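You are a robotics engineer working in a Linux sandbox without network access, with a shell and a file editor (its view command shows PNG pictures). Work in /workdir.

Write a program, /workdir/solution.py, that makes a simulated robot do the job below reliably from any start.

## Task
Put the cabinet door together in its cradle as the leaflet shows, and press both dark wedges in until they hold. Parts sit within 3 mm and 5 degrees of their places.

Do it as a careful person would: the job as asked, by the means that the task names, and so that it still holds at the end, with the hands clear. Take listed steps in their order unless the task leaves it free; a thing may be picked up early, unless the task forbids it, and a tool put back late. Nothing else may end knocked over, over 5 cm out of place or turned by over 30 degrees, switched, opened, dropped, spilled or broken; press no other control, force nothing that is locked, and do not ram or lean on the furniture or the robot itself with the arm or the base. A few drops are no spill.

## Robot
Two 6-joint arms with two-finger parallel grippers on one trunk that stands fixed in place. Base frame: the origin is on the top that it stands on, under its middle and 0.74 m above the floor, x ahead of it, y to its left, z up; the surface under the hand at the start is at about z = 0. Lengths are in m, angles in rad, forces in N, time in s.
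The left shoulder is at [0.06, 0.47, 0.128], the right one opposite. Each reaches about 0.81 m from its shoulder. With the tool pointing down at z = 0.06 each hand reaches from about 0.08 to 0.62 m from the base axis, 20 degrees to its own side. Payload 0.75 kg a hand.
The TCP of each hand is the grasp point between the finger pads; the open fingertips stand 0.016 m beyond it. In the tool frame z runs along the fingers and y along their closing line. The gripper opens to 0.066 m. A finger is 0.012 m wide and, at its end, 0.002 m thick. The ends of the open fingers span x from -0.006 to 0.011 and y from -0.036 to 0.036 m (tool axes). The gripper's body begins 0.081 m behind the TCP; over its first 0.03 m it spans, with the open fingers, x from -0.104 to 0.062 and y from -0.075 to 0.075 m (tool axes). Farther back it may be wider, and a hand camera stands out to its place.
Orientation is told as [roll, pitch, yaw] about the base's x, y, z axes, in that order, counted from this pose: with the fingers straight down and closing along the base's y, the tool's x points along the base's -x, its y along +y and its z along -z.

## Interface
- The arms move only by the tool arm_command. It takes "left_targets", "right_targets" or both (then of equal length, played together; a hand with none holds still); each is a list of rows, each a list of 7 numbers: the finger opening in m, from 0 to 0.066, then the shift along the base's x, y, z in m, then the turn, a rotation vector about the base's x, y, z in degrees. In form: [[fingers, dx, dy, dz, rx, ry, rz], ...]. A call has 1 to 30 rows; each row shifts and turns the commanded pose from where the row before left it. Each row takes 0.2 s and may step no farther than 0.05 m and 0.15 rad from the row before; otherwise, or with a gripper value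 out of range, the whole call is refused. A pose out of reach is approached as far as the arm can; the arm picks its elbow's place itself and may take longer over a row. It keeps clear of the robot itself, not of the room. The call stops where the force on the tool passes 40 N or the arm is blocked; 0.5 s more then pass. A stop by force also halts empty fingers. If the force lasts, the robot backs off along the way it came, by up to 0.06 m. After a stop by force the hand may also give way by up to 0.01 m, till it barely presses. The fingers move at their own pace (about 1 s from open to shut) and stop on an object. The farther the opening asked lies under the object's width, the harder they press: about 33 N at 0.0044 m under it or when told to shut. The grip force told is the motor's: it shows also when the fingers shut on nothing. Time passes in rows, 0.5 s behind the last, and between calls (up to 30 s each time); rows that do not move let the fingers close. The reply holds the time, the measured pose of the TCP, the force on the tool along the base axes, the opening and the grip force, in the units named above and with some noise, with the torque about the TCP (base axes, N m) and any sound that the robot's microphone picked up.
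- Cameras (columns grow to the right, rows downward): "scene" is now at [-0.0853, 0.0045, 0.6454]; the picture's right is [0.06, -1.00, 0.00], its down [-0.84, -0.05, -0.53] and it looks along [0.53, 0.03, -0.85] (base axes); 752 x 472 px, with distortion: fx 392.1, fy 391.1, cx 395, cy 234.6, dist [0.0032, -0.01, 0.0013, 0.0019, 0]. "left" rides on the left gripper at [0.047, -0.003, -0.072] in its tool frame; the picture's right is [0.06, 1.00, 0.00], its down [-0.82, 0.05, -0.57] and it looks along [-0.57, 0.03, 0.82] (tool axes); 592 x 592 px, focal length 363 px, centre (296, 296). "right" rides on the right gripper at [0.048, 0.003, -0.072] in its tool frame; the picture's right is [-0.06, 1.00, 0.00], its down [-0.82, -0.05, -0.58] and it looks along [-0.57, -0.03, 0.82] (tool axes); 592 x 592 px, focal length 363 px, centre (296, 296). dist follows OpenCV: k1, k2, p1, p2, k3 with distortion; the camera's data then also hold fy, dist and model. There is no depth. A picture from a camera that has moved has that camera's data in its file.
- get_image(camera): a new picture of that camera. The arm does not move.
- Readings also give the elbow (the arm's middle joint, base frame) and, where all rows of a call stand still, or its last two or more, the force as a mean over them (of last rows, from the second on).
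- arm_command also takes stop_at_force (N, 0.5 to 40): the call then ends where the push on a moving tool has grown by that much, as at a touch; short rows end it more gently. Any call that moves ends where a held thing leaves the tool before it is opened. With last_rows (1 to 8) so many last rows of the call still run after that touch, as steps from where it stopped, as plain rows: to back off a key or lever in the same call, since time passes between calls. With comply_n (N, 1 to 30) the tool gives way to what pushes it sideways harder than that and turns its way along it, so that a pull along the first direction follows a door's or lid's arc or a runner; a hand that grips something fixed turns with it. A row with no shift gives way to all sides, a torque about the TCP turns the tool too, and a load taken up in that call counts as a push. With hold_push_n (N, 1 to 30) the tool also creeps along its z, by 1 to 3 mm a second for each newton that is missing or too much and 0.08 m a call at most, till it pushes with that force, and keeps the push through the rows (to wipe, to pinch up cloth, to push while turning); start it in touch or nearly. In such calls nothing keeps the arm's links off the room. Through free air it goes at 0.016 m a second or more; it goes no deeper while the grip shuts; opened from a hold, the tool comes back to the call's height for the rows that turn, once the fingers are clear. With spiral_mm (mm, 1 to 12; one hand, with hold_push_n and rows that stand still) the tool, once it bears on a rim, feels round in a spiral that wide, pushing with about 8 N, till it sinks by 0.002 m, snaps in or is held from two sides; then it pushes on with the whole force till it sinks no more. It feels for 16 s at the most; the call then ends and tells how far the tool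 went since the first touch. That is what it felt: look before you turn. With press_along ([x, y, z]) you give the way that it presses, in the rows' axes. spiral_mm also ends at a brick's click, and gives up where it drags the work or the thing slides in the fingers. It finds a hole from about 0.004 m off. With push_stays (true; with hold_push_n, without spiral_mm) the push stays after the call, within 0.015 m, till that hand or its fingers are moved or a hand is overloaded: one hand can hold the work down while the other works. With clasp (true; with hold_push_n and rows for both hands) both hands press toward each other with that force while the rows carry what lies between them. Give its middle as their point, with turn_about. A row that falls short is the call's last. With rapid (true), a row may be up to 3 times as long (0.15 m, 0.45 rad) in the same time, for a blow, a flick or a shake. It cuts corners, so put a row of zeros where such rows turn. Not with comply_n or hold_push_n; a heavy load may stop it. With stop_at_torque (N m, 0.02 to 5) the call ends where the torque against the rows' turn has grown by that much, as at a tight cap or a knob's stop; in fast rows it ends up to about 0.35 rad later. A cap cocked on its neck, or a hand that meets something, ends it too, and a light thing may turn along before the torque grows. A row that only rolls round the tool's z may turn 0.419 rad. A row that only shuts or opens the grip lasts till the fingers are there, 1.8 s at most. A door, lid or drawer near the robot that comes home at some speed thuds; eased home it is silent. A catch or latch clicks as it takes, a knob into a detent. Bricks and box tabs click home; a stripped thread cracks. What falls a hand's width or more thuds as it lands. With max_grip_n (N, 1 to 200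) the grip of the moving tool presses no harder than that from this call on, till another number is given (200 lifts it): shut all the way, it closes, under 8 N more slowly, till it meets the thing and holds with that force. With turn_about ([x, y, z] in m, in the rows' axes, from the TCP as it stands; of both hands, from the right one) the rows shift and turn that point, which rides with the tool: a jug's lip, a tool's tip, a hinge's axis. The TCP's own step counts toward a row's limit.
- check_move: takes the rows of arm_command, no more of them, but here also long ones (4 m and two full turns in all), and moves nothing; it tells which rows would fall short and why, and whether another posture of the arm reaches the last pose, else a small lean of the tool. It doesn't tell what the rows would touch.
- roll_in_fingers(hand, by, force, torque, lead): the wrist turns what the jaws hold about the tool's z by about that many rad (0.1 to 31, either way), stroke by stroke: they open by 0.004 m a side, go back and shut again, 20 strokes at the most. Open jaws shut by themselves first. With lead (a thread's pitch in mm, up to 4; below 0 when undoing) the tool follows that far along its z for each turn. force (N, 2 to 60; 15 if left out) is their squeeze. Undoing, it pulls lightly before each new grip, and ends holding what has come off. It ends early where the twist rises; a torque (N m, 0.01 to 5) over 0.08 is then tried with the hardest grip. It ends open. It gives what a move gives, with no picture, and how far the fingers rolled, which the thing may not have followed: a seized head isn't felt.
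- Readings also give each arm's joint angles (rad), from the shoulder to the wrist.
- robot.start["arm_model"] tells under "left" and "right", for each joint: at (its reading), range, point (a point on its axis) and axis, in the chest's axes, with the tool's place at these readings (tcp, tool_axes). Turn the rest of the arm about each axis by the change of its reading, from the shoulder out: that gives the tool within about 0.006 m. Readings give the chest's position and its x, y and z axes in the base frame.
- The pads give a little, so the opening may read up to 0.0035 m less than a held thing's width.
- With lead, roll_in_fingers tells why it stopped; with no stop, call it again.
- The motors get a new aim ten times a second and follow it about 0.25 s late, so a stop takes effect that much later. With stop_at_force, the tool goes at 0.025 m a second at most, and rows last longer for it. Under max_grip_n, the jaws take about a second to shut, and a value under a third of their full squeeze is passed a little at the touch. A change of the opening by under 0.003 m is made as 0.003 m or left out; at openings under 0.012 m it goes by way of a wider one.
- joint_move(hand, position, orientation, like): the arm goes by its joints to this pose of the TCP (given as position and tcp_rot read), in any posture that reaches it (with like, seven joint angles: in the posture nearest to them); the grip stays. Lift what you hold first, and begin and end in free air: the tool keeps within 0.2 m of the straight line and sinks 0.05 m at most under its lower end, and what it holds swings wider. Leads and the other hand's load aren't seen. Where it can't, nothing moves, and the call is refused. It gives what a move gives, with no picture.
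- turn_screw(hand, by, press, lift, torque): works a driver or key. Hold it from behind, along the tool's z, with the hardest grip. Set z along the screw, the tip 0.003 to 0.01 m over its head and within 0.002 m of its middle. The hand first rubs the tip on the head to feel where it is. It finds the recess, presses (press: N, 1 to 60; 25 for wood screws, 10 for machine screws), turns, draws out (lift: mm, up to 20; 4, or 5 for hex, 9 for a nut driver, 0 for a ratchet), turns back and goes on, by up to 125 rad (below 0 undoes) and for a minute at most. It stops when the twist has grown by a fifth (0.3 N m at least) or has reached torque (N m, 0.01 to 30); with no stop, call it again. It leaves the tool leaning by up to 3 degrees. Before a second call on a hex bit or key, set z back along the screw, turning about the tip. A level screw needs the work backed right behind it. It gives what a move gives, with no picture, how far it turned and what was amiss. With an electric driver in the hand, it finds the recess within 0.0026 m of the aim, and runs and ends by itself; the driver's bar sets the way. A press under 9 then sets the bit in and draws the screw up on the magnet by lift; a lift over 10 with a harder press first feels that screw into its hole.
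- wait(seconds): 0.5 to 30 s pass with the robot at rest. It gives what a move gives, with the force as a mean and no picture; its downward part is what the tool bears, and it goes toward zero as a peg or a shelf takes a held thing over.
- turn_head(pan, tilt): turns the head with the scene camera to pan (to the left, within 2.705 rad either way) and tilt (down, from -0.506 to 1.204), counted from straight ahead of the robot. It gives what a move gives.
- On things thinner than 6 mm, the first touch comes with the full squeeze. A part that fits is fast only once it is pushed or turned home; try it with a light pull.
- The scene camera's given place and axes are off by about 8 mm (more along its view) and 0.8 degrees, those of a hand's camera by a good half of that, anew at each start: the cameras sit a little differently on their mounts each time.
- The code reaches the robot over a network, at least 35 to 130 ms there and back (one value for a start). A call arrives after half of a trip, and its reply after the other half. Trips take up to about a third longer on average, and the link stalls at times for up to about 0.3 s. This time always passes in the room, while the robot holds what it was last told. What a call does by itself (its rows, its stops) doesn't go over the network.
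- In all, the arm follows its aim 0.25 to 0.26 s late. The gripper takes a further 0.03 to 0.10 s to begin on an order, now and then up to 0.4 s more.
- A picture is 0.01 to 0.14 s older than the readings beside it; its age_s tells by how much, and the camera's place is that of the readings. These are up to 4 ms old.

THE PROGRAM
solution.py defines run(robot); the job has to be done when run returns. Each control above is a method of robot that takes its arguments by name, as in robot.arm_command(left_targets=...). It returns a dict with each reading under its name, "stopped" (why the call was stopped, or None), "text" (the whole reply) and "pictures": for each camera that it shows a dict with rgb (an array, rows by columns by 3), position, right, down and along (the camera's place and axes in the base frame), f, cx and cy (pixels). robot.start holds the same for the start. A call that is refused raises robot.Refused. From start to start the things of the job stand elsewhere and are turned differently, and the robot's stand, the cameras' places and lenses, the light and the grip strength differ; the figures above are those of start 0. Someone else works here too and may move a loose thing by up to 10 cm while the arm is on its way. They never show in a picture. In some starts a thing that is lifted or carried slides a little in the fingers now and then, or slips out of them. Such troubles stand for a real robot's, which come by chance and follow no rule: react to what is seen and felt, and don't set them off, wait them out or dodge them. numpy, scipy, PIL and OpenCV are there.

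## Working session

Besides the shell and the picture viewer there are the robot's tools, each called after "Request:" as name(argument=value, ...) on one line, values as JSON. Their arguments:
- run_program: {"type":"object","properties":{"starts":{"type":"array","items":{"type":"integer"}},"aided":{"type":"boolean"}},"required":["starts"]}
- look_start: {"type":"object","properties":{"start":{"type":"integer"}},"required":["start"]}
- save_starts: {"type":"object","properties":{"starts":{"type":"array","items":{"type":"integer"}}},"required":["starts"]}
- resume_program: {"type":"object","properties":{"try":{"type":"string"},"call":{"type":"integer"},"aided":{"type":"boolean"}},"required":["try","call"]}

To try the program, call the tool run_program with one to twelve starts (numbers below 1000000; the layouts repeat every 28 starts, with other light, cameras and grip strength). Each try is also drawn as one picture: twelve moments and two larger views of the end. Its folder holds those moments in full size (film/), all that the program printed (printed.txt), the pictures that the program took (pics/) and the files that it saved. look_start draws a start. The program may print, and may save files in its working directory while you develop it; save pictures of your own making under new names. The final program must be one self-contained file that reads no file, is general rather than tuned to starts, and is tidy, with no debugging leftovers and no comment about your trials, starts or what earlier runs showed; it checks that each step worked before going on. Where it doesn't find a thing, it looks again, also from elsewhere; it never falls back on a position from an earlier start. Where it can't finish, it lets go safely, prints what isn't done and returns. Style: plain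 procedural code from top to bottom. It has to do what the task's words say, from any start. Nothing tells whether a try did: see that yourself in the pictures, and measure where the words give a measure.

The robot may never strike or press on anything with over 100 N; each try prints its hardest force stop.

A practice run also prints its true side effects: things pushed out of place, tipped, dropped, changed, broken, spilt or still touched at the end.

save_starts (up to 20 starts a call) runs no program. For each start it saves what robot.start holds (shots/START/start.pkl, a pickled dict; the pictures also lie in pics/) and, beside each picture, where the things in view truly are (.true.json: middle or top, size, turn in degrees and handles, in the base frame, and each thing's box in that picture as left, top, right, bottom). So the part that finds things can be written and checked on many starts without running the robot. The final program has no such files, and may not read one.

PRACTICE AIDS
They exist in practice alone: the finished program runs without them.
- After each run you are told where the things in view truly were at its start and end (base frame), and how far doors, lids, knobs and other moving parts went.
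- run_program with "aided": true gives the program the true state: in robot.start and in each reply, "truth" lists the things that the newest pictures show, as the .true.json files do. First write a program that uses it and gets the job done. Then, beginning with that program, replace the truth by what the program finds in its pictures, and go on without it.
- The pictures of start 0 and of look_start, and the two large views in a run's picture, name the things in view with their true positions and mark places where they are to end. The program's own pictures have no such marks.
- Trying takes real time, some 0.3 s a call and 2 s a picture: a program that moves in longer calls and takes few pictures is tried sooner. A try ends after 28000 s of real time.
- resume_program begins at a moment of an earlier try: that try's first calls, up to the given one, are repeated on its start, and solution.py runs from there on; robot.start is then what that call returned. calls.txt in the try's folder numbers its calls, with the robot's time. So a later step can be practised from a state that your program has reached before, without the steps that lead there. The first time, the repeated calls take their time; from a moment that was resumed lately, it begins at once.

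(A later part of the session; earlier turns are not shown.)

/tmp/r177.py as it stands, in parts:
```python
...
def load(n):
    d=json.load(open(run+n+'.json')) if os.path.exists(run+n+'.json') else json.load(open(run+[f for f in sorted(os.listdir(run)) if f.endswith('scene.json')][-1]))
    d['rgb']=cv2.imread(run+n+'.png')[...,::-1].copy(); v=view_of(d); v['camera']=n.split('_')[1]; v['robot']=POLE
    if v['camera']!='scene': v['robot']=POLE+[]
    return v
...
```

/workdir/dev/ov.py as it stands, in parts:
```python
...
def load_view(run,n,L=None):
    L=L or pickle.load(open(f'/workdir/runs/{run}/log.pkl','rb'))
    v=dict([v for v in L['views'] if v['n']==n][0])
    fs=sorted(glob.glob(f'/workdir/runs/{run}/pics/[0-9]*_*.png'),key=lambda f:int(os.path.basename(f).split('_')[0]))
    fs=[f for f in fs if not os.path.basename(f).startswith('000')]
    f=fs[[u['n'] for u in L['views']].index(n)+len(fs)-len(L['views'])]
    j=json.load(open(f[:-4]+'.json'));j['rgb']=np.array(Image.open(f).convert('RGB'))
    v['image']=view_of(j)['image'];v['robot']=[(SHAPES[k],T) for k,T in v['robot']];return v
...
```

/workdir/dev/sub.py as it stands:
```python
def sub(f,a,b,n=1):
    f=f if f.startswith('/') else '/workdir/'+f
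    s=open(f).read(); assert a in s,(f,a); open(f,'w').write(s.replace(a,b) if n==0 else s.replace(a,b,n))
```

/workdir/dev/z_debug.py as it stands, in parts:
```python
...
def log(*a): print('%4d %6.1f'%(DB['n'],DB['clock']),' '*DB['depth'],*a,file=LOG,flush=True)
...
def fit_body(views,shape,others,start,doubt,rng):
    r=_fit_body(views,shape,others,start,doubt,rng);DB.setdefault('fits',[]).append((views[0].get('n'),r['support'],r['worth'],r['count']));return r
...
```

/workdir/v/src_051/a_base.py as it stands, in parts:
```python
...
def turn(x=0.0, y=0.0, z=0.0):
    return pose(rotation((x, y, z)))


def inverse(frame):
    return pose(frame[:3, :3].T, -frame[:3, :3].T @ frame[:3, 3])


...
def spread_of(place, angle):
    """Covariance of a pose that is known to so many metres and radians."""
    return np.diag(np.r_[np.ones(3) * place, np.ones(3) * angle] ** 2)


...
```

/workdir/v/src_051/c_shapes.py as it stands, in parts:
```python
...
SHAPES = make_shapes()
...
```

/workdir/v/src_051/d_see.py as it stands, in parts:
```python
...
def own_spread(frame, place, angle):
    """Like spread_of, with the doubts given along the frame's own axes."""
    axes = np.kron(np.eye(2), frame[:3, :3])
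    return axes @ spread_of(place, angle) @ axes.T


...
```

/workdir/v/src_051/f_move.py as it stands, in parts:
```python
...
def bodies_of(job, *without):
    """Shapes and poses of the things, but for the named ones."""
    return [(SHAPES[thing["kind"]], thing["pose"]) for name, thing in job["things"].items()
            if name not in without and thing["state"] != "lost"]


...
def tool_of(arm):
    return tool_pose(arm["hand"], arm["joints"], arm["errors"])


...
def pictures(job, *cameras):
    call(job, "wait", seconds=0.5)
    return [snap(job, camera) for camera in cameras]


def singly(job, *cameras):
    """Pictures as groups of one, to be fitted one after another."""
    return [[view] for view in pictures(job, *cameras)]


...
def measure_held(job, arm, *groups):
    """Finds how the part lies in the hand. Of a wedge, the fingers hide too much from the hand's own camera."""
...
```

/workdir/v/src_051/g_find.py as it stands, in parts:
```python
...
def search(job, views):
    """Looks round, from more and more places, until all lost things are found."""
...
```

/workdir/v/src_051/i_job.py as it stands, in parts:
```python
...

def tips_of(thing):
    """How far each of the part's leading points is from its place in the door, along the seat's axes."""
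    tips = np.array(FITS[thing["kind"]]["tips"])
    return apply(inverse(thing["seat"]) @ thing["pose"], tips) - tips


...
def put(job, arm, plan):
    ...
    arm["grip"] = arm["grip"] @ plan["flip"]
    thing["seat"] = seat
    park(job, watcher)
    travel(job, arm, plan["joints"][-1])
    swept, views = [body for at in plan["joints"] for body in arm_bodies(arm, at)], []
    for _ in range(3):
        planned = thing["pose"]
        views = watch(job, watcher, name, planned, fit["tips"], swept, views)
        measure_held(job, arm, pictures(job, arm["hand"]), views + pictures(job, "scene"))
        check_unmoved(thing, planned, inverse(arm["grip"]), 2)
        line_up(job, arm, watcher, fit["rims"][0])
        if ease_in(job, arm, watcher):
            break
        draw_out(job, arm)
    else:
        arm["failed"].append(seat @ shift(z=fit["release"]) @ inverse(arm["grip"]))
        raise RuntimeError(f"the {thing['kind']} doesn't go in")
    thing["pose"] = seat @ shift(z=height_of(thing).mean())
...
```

```bash
cd /workdir && sed -n 200,428p src/d_see.py
```

```text
        reach = int(min(90, 3 * blur + 5))
        offsets, worth = map(np.vstack, zip(*(edges_near(view, samples, reach) for view, samples, _ in seen)))
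        if share:
            frame = nudged(frame, best_change(slopes, offsets, worth, root * share, reach, rng))
            continue
        nearest = (worth * np.exp(-0.5 * (offsets / width) ** 2)).argmax(1)[:, None]
        offsets, worth = np.take_along_axis(offsets, nearest, 1)[:, 0], np.take_along_axis(worth, nearest, 1)[:, 0]
        change = np.zeros(6)
        for _ in range(4):
            trust = worth / (1 + ((offsets - slopes @ change) / (0.5 * width)) ** 2) ** 2
            weight = slopes.T @ (slopes * trust[:, None])
            change = np.linalg.solve(weight + prior, slopes.T @ (trust * offsets) - prior @ difference(frame, start))
        frame = nudged(frame, change)
    worth = worth * (np.abs(offsets - slopes @ change) < 1.2)
    sides = np.hstack([item[1]["sides"] for item in seen])
    outline = (sides[0] != sides[1]) & (sides != UNKNOWN).all(0)
    return {"pose": frame, "weight": weight, "worth": float(worth.mean()), "count": int(outline.sum()),
            "support": float((worth[outline] > 0.2).sum() / (outline.sum() + 3))}


def fit_camera(view, fixed, others, start, doubt, rng):
    """Fits the view's pose to the fixed bodies."""
    def gather(frame, gap):
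        moved = {**view, "pose": frame}
        samples = edge_samples(moved, fixed + others, range(len(fixed)), gap)
        return [(moved, samples, -edge_slopes(moved, samples, frame[:3, 3]))]
    return align(gather, start, doubt, rng)


def fit_body(views, shape, others, start, doubt, rng):
    """Fits one body's pose to several views."""
    def gather(frame, gap):
        each = [edge_samples(view, [(shape, frame)] + others, [0], gap) for view in views]
        return [(view, samples, edge_slopes(view, samples, frame[:3, 3])) for view, samples in zip(views, each)]
    return align(gather, start, doubt, rng)


def sharpness(view, body, others):
    """The weight with which this view would fix the body's pose, going by the edges that should show."""
    samples = edge_samples(view, [body] + others, [0], 3)
    slopes, sides = edge_slopes(view, samples, body[1][:3, 3]), samples["sides"]
    worth = np.where(sides[0] == sides[1], np.clip(np.abs(samples["step"]), 0.03, 0.4), 0.7)
    return slopes.T @ (slopes * np.where((sides == UNKNOWN).any(0), 0.15, worth)[:, None])


def showing(view, points, others):
    """Which of the points lie in the picture and are not hidden."""
    pixels, depth = project(view, points)
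    shown = in_frame(view, pixels, depth)
    shown[shown] = look_through(view, others, pixels[shown])[0] > depth[shown] - 0.002
    return shown


def clearest(views, body, others, count):
    """The views that show the body best, from directions that differ."""
    ways = np.array([view["pose"][:3, 3] - body[1][:3, 3] for view in views])
    far = np.linalg.norm(ways, axis=1)
    points = apply(body[1], body[0]["skin"][:40])
    worth = np.array([showing(view, points, others).mean() for view in views]) ** 2 / far ** 0.5
    ways = ways / far[:, None]
    chosen = []
    while len(chosen) < count and worth.max() > 0:
        chosen.append(views[worth.argmax()])
        worth = worth * np.minimum(np.linalg.norm(ways - ways[worth.argmax()], axis=1) / 0.6, 1)
    return chosen


# ---------------------------------------------------------------- finding loose things

def silhouette(view, bodies):
    mask = np.zeros(view["size"][::-1], np.uint8)
    for shape, frame in bodies:
        for solid in shape["solids"]:
            pixels, depth = project(view, apply(frame, solid))
            if depth.max() > 0.01 and depth.min() > -0.01:
                corners = cv2.convexHull(np.clip(pixels, -20000, 20000).round().astype(np.int32))
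                cv2.fillConvexPoly(mask, corners, 1)
    return cv2.dilate(mask, np.ones((3, 3), np.uint8)) > 0


def in_recess(view, bodies, mask):
    """Those of the masked pixels that look into a slot or groove, where wood is as dark as a wedge."""
    eye, rays = view["pose"][:3, 3], rays_of(view, np.argwhere(mask)[:, ::-1])
    fronts = eye + rays * (cast(bodies, eye, rays)[0][:, None] - 0.0015)
    sunk = np.zeros(mask.shape, np.uint8)
    for shape, frame in bodies:
        local = apply(inverse(frame), fronts)
        sunk[mask] |= ((local > shape["low"]) & (local < shape["high"])).all(1)
    return cv2.dilate(sunk, np.ones((5, 5), np.uint8)) > 0


def evidence(view, material, known):
    """Per pixel: 1 for the material where nothing known explains it, -2 where it can't be, else about 0."""
    image = view["image"]
    bare = off_colour(view, image, TABLE) <= 0
    match = off_colour(view, image, material) <= 0
    light = np.log(image + 4).mean(2) - view["table"].mean()
    if material in (GREY, PAPER):
        match &= (light > 0.1) == (material == PAPER)
    coarse = np.mgrid[2:view["size"][0]:4, 2:view["size"][1]:4].T
    eye, rays = view["pose"][:3, 3], rays_of(view, coarse.reshape(-1, 2))
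    margin = np.array([0.09, 0.04]) * (material == BROWN)
    ground = on_table(eye - rays * eye[2] / np.minimum(rays[:, 2:], -1e-6), margin).reshape(coarse.shape[:2])
    ground = cv2.resize(np.uint8(ground), image.shape[1::-1], interpolation=cv2.INTER_NEAREST) > 0
    alike = (RED, BROWN, PAPER) if material in (RED, BROWN) else (material, PAPER)
    same = [body for body in known if body[0]["material"] in alike]
    result = np.where(bare, -2.0, 0.3 if material in (GREY, PAPER) else -0.5).astype(np.float32)
    result[silhouette(view, known)] = 0
    result[match] = ((ground | (material == PAPER)) & ~silhouette(view, same))[match]
    if material == BROWN:
        dark = (result == 1) & (light > -1.8) & (light < 0.05)
        patches = cv2.morphologyEx(np.uint8(dark), cv2.MORPH_OPEN, np.ones((3, 3)))
        result[match & (cv2.dilate(patches, np.ones((3, 3))) == 0)] = 0
        result[in_recess(view, [body for body in known if body[0]["material"] == WOOD], result == 1)] = 0
    result[silhouette(view, robot_in(view))] = 0
    result[[0, -1]] = result[:, [0, -1]] = 0
    return result


def votes(views, maps, points):
    """Each view's evidence for these points."""
    result = []
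    for view, found in zip(views, maps):
        seen = (points - view["pose"][:3, 3].astype(np.float32)) @ view["pose"][:3, :3].astype(np.float32)
        pixels = seen[..., :2] * (view["focus"] / np.maximum(seen[..., 2:], 1e-3)) + (view["centre"] + 0.5)
        pixels = np.clip(pixels, 0, view["size"] - 1).astype(np.int32)
        result.append(found[pixels[..., 1], pixels[..., 0]])
    return np.array(result)


def agreement(ballots):
    return ballots.sum(0) / ((ballots != 0).sum(0) + 0.15 * len(ballots))


def resting(shape, frames, known):
    """Which of these poses of a small thing lie on the table or on a known body, and not inside one."""
    points = shape["points"][::4] @ np.swapaxes(frames[:, :3, :3], 1, 2) + frames[:, None, :3, 3]
    lowest = points[..., 2].min(1)
    result = (np.minimum(gaps_to(known, points, 0.0), lowest) < 0.004) & (lowest > -0.004)
    for body, frame in known:
        local = apply(inverse(frame), frames[:, :3, 3])
        result &= ~((local > body["low"]) & (local < body["high"])).all(1) | (body["material"] == PAPER)
    return result & on_table(frames[:, :3, 3], 0.03)


def likely_poses(views, shape, known, upright, count, rng):
    """Different poses in which the shape fills the unexplained patches of its colour."""
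    maps = [evidence(view, shape["material"], known) for view in views]
    seeds = []
    for view, found in zip(views, maps):
        pixels = np.argwhere(found == 1)[:, ::-1]
        rays = rays_of(view, pixels[rng.permutation(len(pixels))[:2000]])
        rays = rays[rays[:, 2] < -0.1]
        heights = rng.uniform(0.003, 0.03, len(rays)) * rng.choice([1, 1, 1, 3, 8], len(rays))
        seeds.append(view["pose"][:3, 3] + rays * ((heights - view["pose"][2, 3]) / rays[:, 2])[:, None])
    seeds = np.vstack(seeds).astype(np.float32)
    seeds = seeds[on_table(seeds)]
    seeds = seeds[agreement(votes(views, maps, seeds)) > 0.5]
    if not len(seeds):
        return []
    size = shape["high"] - shape["low"]
    corners = np.vstack(shape["solids"])
    rests = [np.eye(3)] if upright else [rotation((0, np.pi / 2, 0)), rotation((np.pi / 2, 0, 0)), np.eye(3)]
    rests = np.array([rest for rest in rests if upright or np.abs(rest[2] @ size) < 0.15])
    total = 4000
    leans = (rng.random((total, 1)) < 0.4) & (not upright)
    swivel = 1.2 if shape["material"] == PAPER else np.pi / (1 + upright)
    axes = (Rotation.from_rotvec(rng.normal(size=(total, 3)) * [0.2, 0.2, 0] * leans).as_matrix()
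            @ about(2, rng.uniform(-1, 1, total) * swivel) @ rests[rng.integers(len(rests), size=total)])
    places = seeds[rng.integers(len(seeds), size=total)] - np.einsum(
        "nij,nj->ni", axes, shape["skin"][rng.integers(len(shape["skin"]), size=total)] * 0.6)
    places[:, 2] *= (rng.random(total) < 0.4) & (not upright)
    family = np.arange(total)
    rounds = 16
    for step, keep, samples in zip(np.geomspace(1, 0.08, rounds), np.geomspace(100, 16, rounds).astype(int),
                                   np.geomspace(30, 120, rounds).astype(int)):
        places[:, 2] = np.maximum(places[:, 2], -(axes[:, 2] @ corners.T).min(1))
        points = np.vstack([shape["skin"][:samples], shape["halo"][:samples]])
        ballots = votes(views, maps, (points @ np.swapaxes(axes, 1, 2) + places[:, None]).astype(np.float32))
        score = agreement(ballots[..., :samples]).mean(1) + 0.4 * (ballots[..., samples:].min(0) < 0).mean(1)
        score -= ~(resting(shape, pose(axes, places), known) if shape["material"] == BROWN else on_table(places))
        order = np.argsort(-score)
        chosen = []
        for index in order[np.sort(np.unique(family[order], return_index=True)[1])]:
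            alike = np.abs(np.einsum("nij,ij->nj", axes[chosen], axes[index])).min(1, initial=1) > 0.96
            if not (alike & (np.linalg.norm(places[chosen] - places[index], axis=1) < 0.1 * size.max())).any():
                chosen.append(index)
            if len(chosen) == keep:
                break
        best = [(pose(axes[index], places[index]), score[index]) for index in chosen[:count]]
        family = np.repeat(np.arange(len(chosen)), 20)
        axes, places = axes[chosen][family], places[chosen][family]
        change = rng.normal(size=(len(family), 6)) * step * (rng.random((len(family), 6)) < 0.45)
        change[::20] = 0
        slide = np.einsum("nij,nj->ni", axes, change[:, :3] * (0.15 * size + 0.008))
        spin = np.einsum("nij,nj->ni", axes, change[:, 3:] * 0.03 / (np.sqrt(size @ size - size ** 2) + 0.04))
        level = (rng.random(len(family)) < 0.4) | upright
        slide[level, 2] = spin[level, :2] = 0
        axes, places = Rotation.from_rotvec(spin).as_matrix() @ axes, places + slide
    return best


def own_spread(frame, place, angle):
    """Like spread_of, with the doubts given along the frame's own axes."""
    axes = np.kron(np.eye(2), frame[:3, :3])
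    return axes @ spread_of(place, angle) @ axes.T


def find(views, shape, known, rng, upright=False):
    """The best fit of the shape to the things in these views that are not yet known, or None."""
    size = shape["high"] - shape["low"]
    lever = np.sqrt(size @ size - size ** 2)
    best = None
    for frame, score in likely_poses(views, shape, known, upright, 6, rng):
        chosen = clearest(views, (shape, frame), known, 4)
        if score < 0.2 or (best and best["support"] > 0.55 and score < best["score"] - 0.15) or not chosen:
            continue
        for share in (1, 0.5):
            doubt = own_spread(frame, share * (0.004 + 0.03 * size), share * 0.012 / (lever + 0.02))
            found = fit_body(chosen, shape, known, frame, doubt, rng)
            frame = found["pose"]
        if shape["material"] == BROWN and not resting(shape, frame[None], known)[0]:
            found["support"] /= 2
        found.update(score=score, merit=found["support"] + found["worth"] + score)
        if not best or found["merit"] > best["merit"]:
            best = found
    return best
```

```bash
cd /workdir && cat dev/z_debug.py | head -150; ls runs/051_start272 | head -30
```

```text
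# ================= debug layer =================
import pickle,time,traceback,sys,warnings
np.set_printoptions(precision=2,suppress=True,linewidth=220)
LOG=open('log.txt','w');DB={'n':0,'clock':0,'depth':0,'views':[],'calls':[],'job':None,'t0':time.time(),'truth':None}
def log(*a): print('%4d %6.1f'%(DB['n'],DB['clock']),' '*DB['depth'],*a,file=LOG,flush=True)
def mm(d): return '[%s|%s]'%(' '.join('%.1f'%x for x in d[:3]*1000),' '.join('%.1f'%x for x in np.degrees(d[3:])))
class Wrap:
    def __init__(s,r): s.r=r;s.start=r.start;s.Refused=r.Refused
    def __getattr__(s,k):
        def f(**a):
            DB['n']+=1
            try: rep=getattr(s.r,k)(**a)
            except s.Refused as e: DB['n']-=1;log('REFUSED',k,str(e)[:200]);raise
            DB['clock']=rep.get('clock',DB['clock'])
            if rep.get('truth'): DB['truth']=rep['truth']
            if k!='get_image':
                DB['calls'].append((DB['n'],k,a,{x:y for x,y in rep.items() if x not in('pictures','text','truth')},{h:(m['aim'].copy(),m['lead'].copy()) for h,m in DB['job']['arms'].items()} if DB['job'] else None))
                if rep['stopped']: log('STOPPED',k,rep['stopped'])
                t=[l for l in rep['text'].split('\n') if any(w in l.lower() for w in ('sound','heard','click','thud','short'))]
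                if t: log('TEXT',' '.join(t)[:200])
            return rep
        return f
def traced(name,show=lambda *a,**k:'',after=None,check=False):
    f=globals()[name]
    def g(*a,**k):
        if check: checkpoint(name)
        log(name,show(*a,**k));DB['depth']+=1
        try:
            r=f(*a,**k)
            if after: log('->',after(r,*a,**k))
            return r
        except RuntimeError as e: raise
        finally: DB['depth']-=1
    globals()[name]=g
def checkpoint(name):
    job=DB['job'];pickle.dump({k:v for k,v in job.items() if k!='robot'},open('ck_%04d.pkl'%DB['n'],'wb'));dump()
def dump(): pickle.dump({'views':DB['views'],'calls':DB['calls']},open('log.pkl','wb'))
NAME={id(s):k for k,s in SHAPES.items()}
_fit_camera,_snap,_fit_body,_begin,_run=fit_camera,snap,fit_body,begin,run
def fit_camera(view,fixed,others,start,doubt,rng):
    r=_fit_camera(view,fixed,others,start,doubt,rng);DB['cam']='s%.2f n%d %s'%(r['support'],r['count'],mm(difference(r['pose'],start)));return r
def snap(job,camera):
    DB['cam']='';v=_snap(job,camera);v['n']=DB['n'];log('snap',camera,DB['cam'],'' if v.get('fitted') else 'UNFIT')
    DB['views'].append({**{k:x for k,x in v.items() if k not in('image','robot','own hand')},'camera':camera,'robot':[(NAME[id(s)],T) for s,T in robot_in(v)],'things':{k:dict(t) for k,t in job['things'].items()}});return v
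def fit_body(views,shape,others,start,doubt,rng):
    r=_fit_body(views,shape,others,start,doubt,rng);DB.setdefault('fits',[]).append((views[0].get('n'),r['support'],r['worth'],r['count']));return r
_refit=refit
def refit(job,name,groups,doubt):
    DB['fits']=[];t=job['things'][name];b=t['pose'];r=_refit(job,name,groups,doubt);views=sum(groups,[])
    log('refit',name,r,' '.join('%d:s%.2f w%.2f n%d'%max([f for f in DB['fits'] if f[0]==g[0]['n']],key=lambda f:f[1]+f[2]) for g in groups if g),'moved',mm(difference(t['pose'],b)),('seat '+mm(difference(inverse(t['seat'])@t['pose'],pose()))) if 'seat' in t else t['pose'][:3,3]*1000)
    for v in DB['views'][-4:]:
        if v['n'] in [u['n'] for u in views]: v['things'][name]=dict(t)
    return r
def begin(robot):
    if RESUME:
        job=pickle.load(open(RESUME,'rb'));job.setdefault('pressed',None);[a.setdefault('failed',[]) for a in job['arms'].values()];[t.setdefault(k,0) for t in job['things'].values() for k in('tries','misses','moves','pushes','puts','fast','tumbled')];job['robot']=robot;DB['n']=int(RESUME[-8:-4])
        globals().update(find_jig=lambda j:True,survey=lambda j:True)
    else: job=_begin(robot)
    DB['job']=job;return job
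def desc(g): return 'cl%s ap%s pin%s'%('xyz'[np.abs(g[:3,1]).argmax()],np.round(g[:3,2],1),np.round(apply(g,PINCH)*1000).astype(int))
traced('find_jig',after=lambda r,job:job['jig'][:2,3]*1000);traced('survey',after=lambda r,job:[a['errors']*1000 for a in job['arms'].values()])
traced('find',lambda v,s,*a:NAME[id(s)],lambda r,*a:r and 'score %.2f s%.2f w%.2f n%d %s'%(r['score'],r['support'],r['worth'],r['count'],r['pose'][:3,3]*1000))
traced('take_one',lambda job,n,**k:n);traced('deliver');traced('set_down')
traced('pick',lambda job,n,p:'%s %s %s cost %.1f'%(n,p['arm']['hand'],desc(p['grasp']),p['cost']))
traced('hand_over',lambda job,g,p:'to %s %s'%(p['arm']['hand'],desc(p['grasp'])))
traced('close_on',after=lambda r,job,n,p:'width %.4f'%p['arm']['width'])
traced('put',lambda job,a,p:'%s %s seat %s cost %.1f'%(a['held'],a['hand'],p['seat'][:3,3]*1000,p['cost']))
traced('push_home',lambda job,n:n);traced('lower');traced('check_placed')
traced('groove_contrast',after=lambda r,*a:r)
traced('settle',after=lambda r,*a,**k:'%.1f'%(r*1000))
_steer,_press=steer,press
def steer(job,arm,goal,*a,**k):
    b=difference(goal,tool_of(arm));_steer(job,arm,goal,*a,**k);log('steer',arm['hand'][0],mm(b),'miss',mm(difference(tool_of(arm),goal)),'F',arm['force'].round(0))
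_edge=edge_toward
def edge_toward(job,arm,goal,pts,*a):
    e=lambda:((apply(tool_of(arm),pts)-apply(goal,pts))*1000).round(1).tolist();b=e();r=_edge(job,arm,goal,pts,*a)
    if r: log('edge',b,'->',e(),'F',arm['force'].round(0))
    return r
traced('wiggle',lambda j,a,t,h,r:'%.1f'%(h*1000),lambda r,j,a,t,*x:height_of(t)*1000)
def press(job,arm,p,f):
    b=tool_of(arm);_press(job,arm,p,f);log('press [%.0f]'%f,'moved',mm(difference(tool_of(arm),b)),'F',arm['force'].round(0),'off',((apply(tool_of(arm),FINGERTIP)-apply(p,FINGERTIP))*1000).round(1))
_build=build_door
class Done(Exception): pass
def build_door(job):
    checkpoint('fit')
    if STOP_AFTER and seated(job['things'][STOP_AFTER]): raise Done
    try: return _build(job)
    except RuntimeError as e:
        DB['troubles']=DB.get('troubles',0)+1;log('TROUBLE',e)
        if DB['troubles']>TROUBLES: print('stop:',e);raise Done
        raise
def truth_near(T):
    t=min(DB['truth'] or [],key=lambda t:length(t['centre']-T[:3,3]),default=None)
    return t and 'truth %s %s tilt %.0f yaw %.0f'%(t['name'],np.round((t['centre']-T[:3,3])*1000,1),t['tilt'],t['yaw'])
traced('find',lambda *a:'',lambda r,*a:r and truth_near(r['pose']))
traced('feel_down',after=lambda r,job,arm,*a:apply(tool_of(arm),FINGERTIP)*1000)
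traced('recall',lambda job,n,v:n,lambda r,job,n,v:r and job['things'][n]['state'])
traced('drag',lambda job,n:n);traced('scoop',lambda job,n,p:'%s %s %s cost %.1f open %.3f'%(n,p['arm']['hand'],desc(p['grasp']),p['cost'],p['opening']),lambda r,job,n,p:p['arm']['width'])
def drop_now(job):
    arm=[a for a in job['arms'].values() if a['held']][0];log('TEST DROP');arm['opening']=.066
    try: send(job,arm,[arm['aim']])
    except RuntimeError: pass
    n=arm['held']
    if n: arm['held']=None;job['things'][n].update(state='lost',tumbled=True)
    raise RuntimeError('test drop')
_pick=pick
def pick(job,name,plan):
    _pick(job,name,plan)
    if name in DROP:
        d=DROP.pop(name);arm=plan['arm']
        steer(job,arm,shift(z=d[2])@tool_of(arm));steer(job,arm,shift(*d[:2])@tool_of(arm)@turn(x=d[3]));drop_now(job)
import os
START=int(os.getcwd().split('start')[-1]) if 'start' in os.getcwd() else 0
if RANDOM:
    _r=np.random.default_rng(START);PLAN={n:(_r.uniform(2,11) if _r.random()<.85 else _r.uniform(11,30)) for n in _r.choice(sum(STEPS,[]),min(RANDOM,8),replace=False,p=np.array([1,1,1,2,2,3,2,2])/14)}
    if RANDOM==9: PLAN={n:_r.uniform(2,11) for n in STEPS[3]}
    log('PLAN',PLAN);_close,_swing,_send=close_on,swing,send
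    def close_on(job,name,plan):
        _close(job,name,plan)
        if name in PLAN: DB['drop']=(name,DB['clock']+PLAN.pop(name)-.5)
    def due(arm,ahead): return arm['held'] and DB.get('drop') and DB['drop'][0]==arm['held'] and DB['clock']+ahead>=DB['drop'][1]
    def swing(job,arm,goal,splits=0):
        if due(arm,3):
            DB['drop']=None;_swing(job,arm,arm['joints']+_r.uniform(.1,1)*(goal-arm['joints']));drop_now(job)
        return _swing(job,arm,goal,splits)
    def send(job,arm,aims):
        if due(arm,0): DB['drop']=None;drop_now(job)
        return _send(job,arm,aims)
if START in WRONG:
    RACKS.update({1:{'panel rack':(-0.1,-0.42)},2:{'wedge block':(-.1,.25)},3:{'panel rack':(0.2,0.3),'wedge block':(-.1,.25),'rail rack':(0.2,-.35)}}[WRONG[START]]);JIG.update(RACKS)
traced('plan_tweeze',lambda j,n:n,lambda r,*a:r and 'w%.0f o%.0f cost %.1f'%(r['width']*1000,r['opening']*1000,r['cost']))
traced('pass_rim',lambda j,a,w,r:r,lambda r,*a:r)
traced('comes_free',after=lambda r,*a:r)
if START in DEAF:
    _call=call
    def call(job,control,**a):
        p=job['pressed']
        if p and p is job['things'].get(DEAF[START]): job['pressed']=None
        return _call(job,control,**a)
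def run(robot):
    try: _run(Wrap(robot))
    except Done: pass
    except Exception: traceback.print_exc(file=LOG);print(traceback.format_exc()[-600:])
    checkpoint('end');log('end');print('calls',DB['n'],'clock %.0f real %.0f cpu %.0f'%(DB['clock'],time.time()-DB['t0'],time.process_time()))
calls.txt
ck_0062.pkl
ck_0085.pkl
ck_0096.pkl
ck_0120.pkl
ck_0196.pkl
ck_0224.pkl
ck_0274.pkl
ck_0304.pkl
ck_0346.pkl
ck_0375.pkl
ck_0434.pkl
ck_0462.pkl
ck_0494.pkl
ck_0529.pkl
ck_0561.pkl
ck_0601.pkl
ck_0663.pkl
ck_0693.pkl
ck_0720.pkl
ck_0726.pkl
ck_0790.pkl
ck_0802.pkl
ck_1067.pkl
ck_1081.pkl
ck_1122.pkl
ck_1233.pkl
ck_1261.pkl
ck_1298.pkl
ck_1325.pkl
```

```bash
cd /workdir && export OMP_NUM_THREADS=1 OPENBLAS_NUM_THREADS=1 && cat dev/sub.py dev/lib.py | head -30 && python - <<'E'
exec(open('/workdir/dev/sub.py').read())
sub('src/i_job.py','''def tips_of(thing):
''','''def tell_sides_apart(job, arm, views):
    """A panel is nearly square: it is taken to lie a quarter turn round if that fits the views clearly better."""
    thing, others, merits = job["things"][arm["held"]], bodies_of(job, arm["held"]), []
    for frame in (thing["pose"], thing["pose"] @ turn(x=np.pi / 2)):
        for doubt in (own_spread(frame, np.array([0.003, 0.01, 0.01]), 0.04), spread_of(0.002, 0.015)):
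            found = fit_body(views, SHAPES["panel"], others, frame, doubt, job["rng"])
            frame = found["pose"]
        merits.append(found["support"] + found["worth"])
    if merits[1] > merits[0] + 0.1:
        thing["pose"], arm["grip"] = frame, inverse(tool_of(arm)) @ frame


def tips_of(thing):
''')
sub('src/i_job.py','''        measure_held(job, arm, pictures(job, arm["hand"]), views + pictures(job, "scene"))
        check_unmoved''','''        own, scene = singly(job, arm["hand"], "scene")
        measure_held(job, arm, own, views + scene)
        if thing["kind"] == "panel":
            tell_sides_apart(job, arm, views + scene)
        check_unmoved''')
E
grep -n "def spread_of" -A4 src/*.py; nproc; ls -d runs/05[01]* | wc -l
cat > dev/tq2.py <<'E'
src=open('/workdir/dev/ov.py').read().split("if __name__")[0];exec(src)
import re
for run in sys.argv[1:]:
    L=pickle.load(open(f'/workdir/runs/{run}/log.pkl','rb'));lines=open(f'/workdir/runs/{run}/log.txt').read().split('\n')
    armed=None
    for l in lines:
        m=re.search(r' put (panel \d)',l)
        if m: armed=m.group(1)
        m=re.search(r'refit (panel \d) \S+ (\d+):.*? (\d+):s',l)
        if m and armed:
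            name=armed;armed=None;last=int(l.split()[0]);views=[load_view(run,n,L) for n in sorted({int(m.group(3)),last})]
            things=views[-1]['things'];job={'things':things};t=things[name];out=[]
            for rep in range(2):
              rng=np.random.default_rng(rep);merits=[]
              for frame in (t['pose'],t['pose']@turn(x=np.pi/2)):
                for doubt in (own_spread(frame,np.array([.003,.01,.01]),.04),spread_of(.002,.015)):
                    found=fit_body(views,SHAPES['panel'],bodies_of(job,name),frame,doubt,rng);frame=found['pose']
                merits.append(found['support']+found['worth'])
              out.append('%.2f %+.2f'%(merits[0],merits[1]-merits[0]))
            print(run,last,name,[v['camera'] for v in views],*out,flush=True)
E
time (ls runs | grep -E "^0(48|50|51)_" | xargs -P 4 -n 3 python dev/tq2.py 2>&1 | sort | cut -c1-150)
```

```text
def sub(f,a,b,n=1):
    f=f if f.startswith('/') else '/workdir/'+f
    s=open(f).read(); assert a in s,(f,a); open(f,'w').write(s.replace(a,b) if n==0 else s.replace(a,b,n))
import sys,pickle,glob,json,time,os
SRC=sorted(glob.glob('/workdir/src/[a-z]_*.py'))
for f in SRC: exec(compile(open(f).read(),f,'exec'),globals())
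np.set_printoptions(precision=3,suppress=True,linewidth=200)
def grid(ims,cols,path='/workdir/v/a.png',scale=1):
    h=max(i.shape[0] for i in ims);w=max(i.shape[1] for i in ims);rows=(len(ims)+cols-1)//cols
    o=np.zeros((rows*h,cols*w,3),np.uint8)
    for k,i in enumerate(ims): o[k//cols*h:k//cols*h+i.shape[0],k%cols*w:k%cols*w+i.shape[1]]=i
    cv2.imwrite(path,cv2.resize(o,None,fx=scale,fy=scale,interpolation=cv2.INTER_AREA)[...,::-1])
def truth_of(st): return json.load(open(f'/workdir/shots/{st}/pics/000_scene.true.json'))['things']
def cradle_of(truth):
    low=[t for t in truth if t['name']=='lower stile']
    c=low[0]['centre'] if low else np.round(np.mean([t['centre'] for t in truth if 'panel' in t['name']],0)-[.051,-.33,0],3)
    return shift(c[0],c[1])
def true_bodies(truth):
    C=cradle_of(truth);b={k:(SHAPES[k],C@shift(*v)) for k,v in JIG.items()}
    for i,t in enumerate(truth):
        k={'upper stile':'upper stile','end rail':'rail','middle rail':'rail','raised panel':'panel','dark wedge':'wedge','door leaflet':'leaflet'}.get(t['name'])
        R=rotation([0,0,np.radians(t['yaw']+90)])@rotation([0,np.radians(t['tilt'] if t['tilt']>5 else 0),0]);c=list(t['centre'])
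        if k=='leaflet': c[2]=0
        if k: b[k+str(i)]=(SHAPES[k],pose(R,c))
    return b
def outline(im,C,f,c,bodies,col=(0,255,0)):
    for sh,T in bodies:
        for s in sh['solids']:
            X=apply(inverse(C)@T,s)
            if (X[:,2]<.005).any(): continue
src/a_base.py:71:def spread_of(place, angle):
src/a_base.py-72-    """Covariance of a pose that is known to so many metres and radians."""
src/a_base.py-73-    return np.diag(np.r_[np.ones(3) * place, np.ones(3) * angle] ** 2)
src/a_base.py-74-
src/a_base.py-75-
1
24
048_start236 405 panel 1 ['right'] 0.84 -0.22 0.84 -0.36
048_start236 466 panel 1 ['right', 'scene'] 1.46 -0.46 1.46 -0.45
048_start236 553 panel 1 ['left', 'scene'] 1.28 -0.78 1.28 -0.76
048_start236 671 panel 2 ['right', 'scene'] 1.41 -0.90 1.41 -0.92
048_start237 381 panel 1 ['left', 'scene'] 1.43 -0.42 1.43 -0.42
048_start237 617 panel 2 ['right', 'scene'] 1.38 -0.65 1.38 -0.52
048_start238 355 panel 1 ['left', 'scene'] 1.29 -0.47 1.29 -0.46
048_start239 468 panel 1 ['left', 'scene'] 1.18 -0.51 1.18 -0.47
048_start239 558 panel 2 ['right', 'scene'] 1.34 -0.61 1.34 -0.61
048_start240 386 panel 1 ['left', 'scene'] 1.27 -0.54 1.27 -0.54
048_start240 504 panel 2 ['right', 'scene'] 1.32 -0.51 1.32 -0.51
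048_start241 429 panel 1 ['right'] 1.32 -0.31 1.32 -0.27
048_start241 494 panel 1 ['left', 'scene'] 1.08 -0.46 1.09 -0.42
048_start241 616 panel 2 ['right', 'scene'] 1.37 -0.87 1.37 -0.89
048_start242 435 panel 1 ['left', 'scene'] 1.34 -0.66 1.34 -0.68
048_start242 556 panel 2 ['right', 'scene'] 1.38 -0.39 1.38 -0.39
048_start243 372 panel 1 ['left', 'scene'] 1.34 -0.53 1.34 -0.53
048_start243 509 panel 2 ['right'] 0.95 -0.29 0.95 -0.30
048_start243 584 panel 2 ['right', 'scene'] 1.37 -0.42 1.36 -0.41
048_start244 462 panel 1 ['left', 'scene'] 1.33 -0.59 1.33 -0.59
048_start244 622 panel 2 ['right', 'scene'] 1.46 -0.59 1.46 -0.59
048_start245 361 panel 1 ['left', 'scene'] 1.34 -0.72 1.34 -0.72
048_start245 552 panel 2 ['right', 'scene'] 1.42 -0.63 1.42 -0.61
048_start246 518 panel 1 ['right'] 1.39 -0.21 1.41 -0.38
048_start246 546 panel 2 ['left', 'scene'] 1.36 -0.52 1.37 -0.53
048_start246 663 panel 1 ['right', 'scene'] 1.37 -0.42 1.37 -0.62
048_start247 363 panel 1 ['left', 'scene'] 1.20 -0.41 1.20 -0.27
048_start247 477 panel 2 ['right', 'scene'] 1.42 -0.59 1.42 -0.59
050_start249 341 panel 1 ['left', 'scene'] 1.31 -0.44 1.31 -0.45
050_start249 474 panel 2 ['right', 'scene'] 1.34 -0.20 1.34 -0.20
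050_start260 401 panel 1 ['left', 'scene'] 1.32 -0.72 1.32 -0.71
050_start260 518 panel 2 ['right', 'scene'] 1.38 -0.61 1.38 -0.61
050_start261 350 panel 1 ['left', 'scene'] 1.25 -0.75 1.25 -0.59
050_start261 474 panel 2 ['right', 'scene'] 1.34 -0.62 1.34 -0.81
050_start262 509 panel 1 ['left', 'scene'] 1.30 -0.57 1.30 -0.57
050_start262 633 panel 2 ['right', 'scene'] 1.27 -0.78 1.27 -0.77
050_start263 410 panel 1 ['left', 'scene'] 1.34 -0.53 1.34 -0.53
050_start263 523 panel 2 ['right', 'scene'] 1.36 -0.71 1.36 -0.71
050_start264 441 panel 1 ['left', 'scene'] 1.22 -0.68 1.22 -0.59
050_start264 559 panel 2 ['right', 'scene'] 1.17 -0.70 1.17 -0.69
050_start265 411 panel 1 ['left', 'scene'] 1.32 -0.51 1.32 -0.51
050_start265 527 panel 2 ['right', 'scene'] 1.40 -0.32 1.40 -0.38
050_start266 421 panel 1 ['left', 'scene'] 1.29 -0.67 1.29 -0.69
050_start266 544 panel 2 ['right', 'scene'] 1.28 -0.74 1.28 -0.74
050_start267 371 panel 1 ['left', 'scene'] 1.30 -0.69 1.30 -0.71
050_start267 485 panel 2 ['right', 'scene'] 1.45 -0.35 1.45 -0.82
050_start268 376 panel 1 ['left', 'scene'] 1.28 -0.46 1.28 -0.48
050_start268 490 panel 2 ['right', 'scene'] 1.37 -0.74 1.38 -0.75
050_start269 422 panel 1 ['left', 'scene'] 1.15 -0.28 1.15 -0.27
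050_start269 540 panel 2 ['right', 'scene'] 1.26 -0.53 1.26 -0.51
050_start270 395 panel 1 ['left', 'scene'] 1.36 -0.76 1.36 -0.51
050_start270 511 panel 2 ['right', 'scene'] 1.35 -0.82 1.35 -0.81
051_start262 414 panel 1 ['left', 'scene'] 1.31 -0.56 1.31 -0.56
051_start262 545 panel 2 ['right', 'scene'] 1.30 -0.74 1.29 -0.74
051_start266 387 panel 1 ['left', 'scene'] 1.07 -0.48 1.07 -0.48
051_start266 507 panel 2 ['right', 'scene'] 1.29 -0.73 1.29 -0.75
051_start271 415 panel 1 ['left', 'scene'] 1.38 -0.84 1.38 -0.85
051_start271 531 panel 2 ['right', 'scene'] 1.43 -0.65 1.43 -0.68
051_start272 1192 panel 2 ['right', 'scene'] 1.30 -0.69 1.30 -0.71
051_start272 388 panel 1 ['left', 'scene'] 1.31 -0.47 1.31 -0.47
051_start272 583 panel 2 ['left'] 1.10 -0.36 1.09 -0.34
051_start272 702 panel 2 ['left'] 1.04 -0.47 1.04 -0.51
051_start272 802 panel 2 ['right', 'scene'] 0.85 +0.39 0.86 +0.38
051_start272 880 panel 2 ['right', 'scene'] 0.61 +0.68 0.80 +0.49
051_start273 323 panel 1 ['left', 'scene'] 1.32 -0.86 1.32 -0.87
051_start273 434 panel 2 ['right', 'scene'] 1.31 -0.64 1.31 -0.65
051_start274 359 panel 1 ['left', 'scene'] 1.40 -0.67 1.40 -0.67
051_start274 479 panel 2 ['right', 'scene'] 1.41 -0.44 1.41 -0.44
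051_start275 385 panel 1 ['left', 'scene'] 1.21 -0.78 1.21 -0.44
051_start275 499 panel 2 ['right', 'scene'] 1.47 -0.56 1.47 -0.56
051_start276 378 panel 1 ['left', 'scene'] 1.43 -0.50 1.43 -0.71
051_start276 508 panel 2 ['right', 'scene'] 1.32 -0.78 1.32 -0.77
051_start277 417 panel 1 ['right', 'scene'] 1.39 -0.74 1.39 -0.73
051_start277 502 panel 2 ['left', 'scene'] 1.26 -0.48 1.26 -0.49
051_start278 437 panel 1 ['left', 'scene'] 1.27 -0.36 1.27 -0.36
051_start278 557 panel 2 ['right', 'scene'] 1.21 -0.39 1.20 -0.39
051_start279 347 panel 1 ['left', 'scene'] 1.40 -0.48 1.39 -0.49
051_start279 466 panel 2 ['right', 'scene'] 1.32 -0.38 1.32 -0.39
051_start280 473 panel 2 ['left', 'scene'] 1.34 -0.50 1.34 -0.49
051_start280 592 panel 1 ['right', 'scene'] 1.36 -0.67 1.36 -0.68
real	1m0.488s
user	1m54.969s
sys	0m2.386s
```

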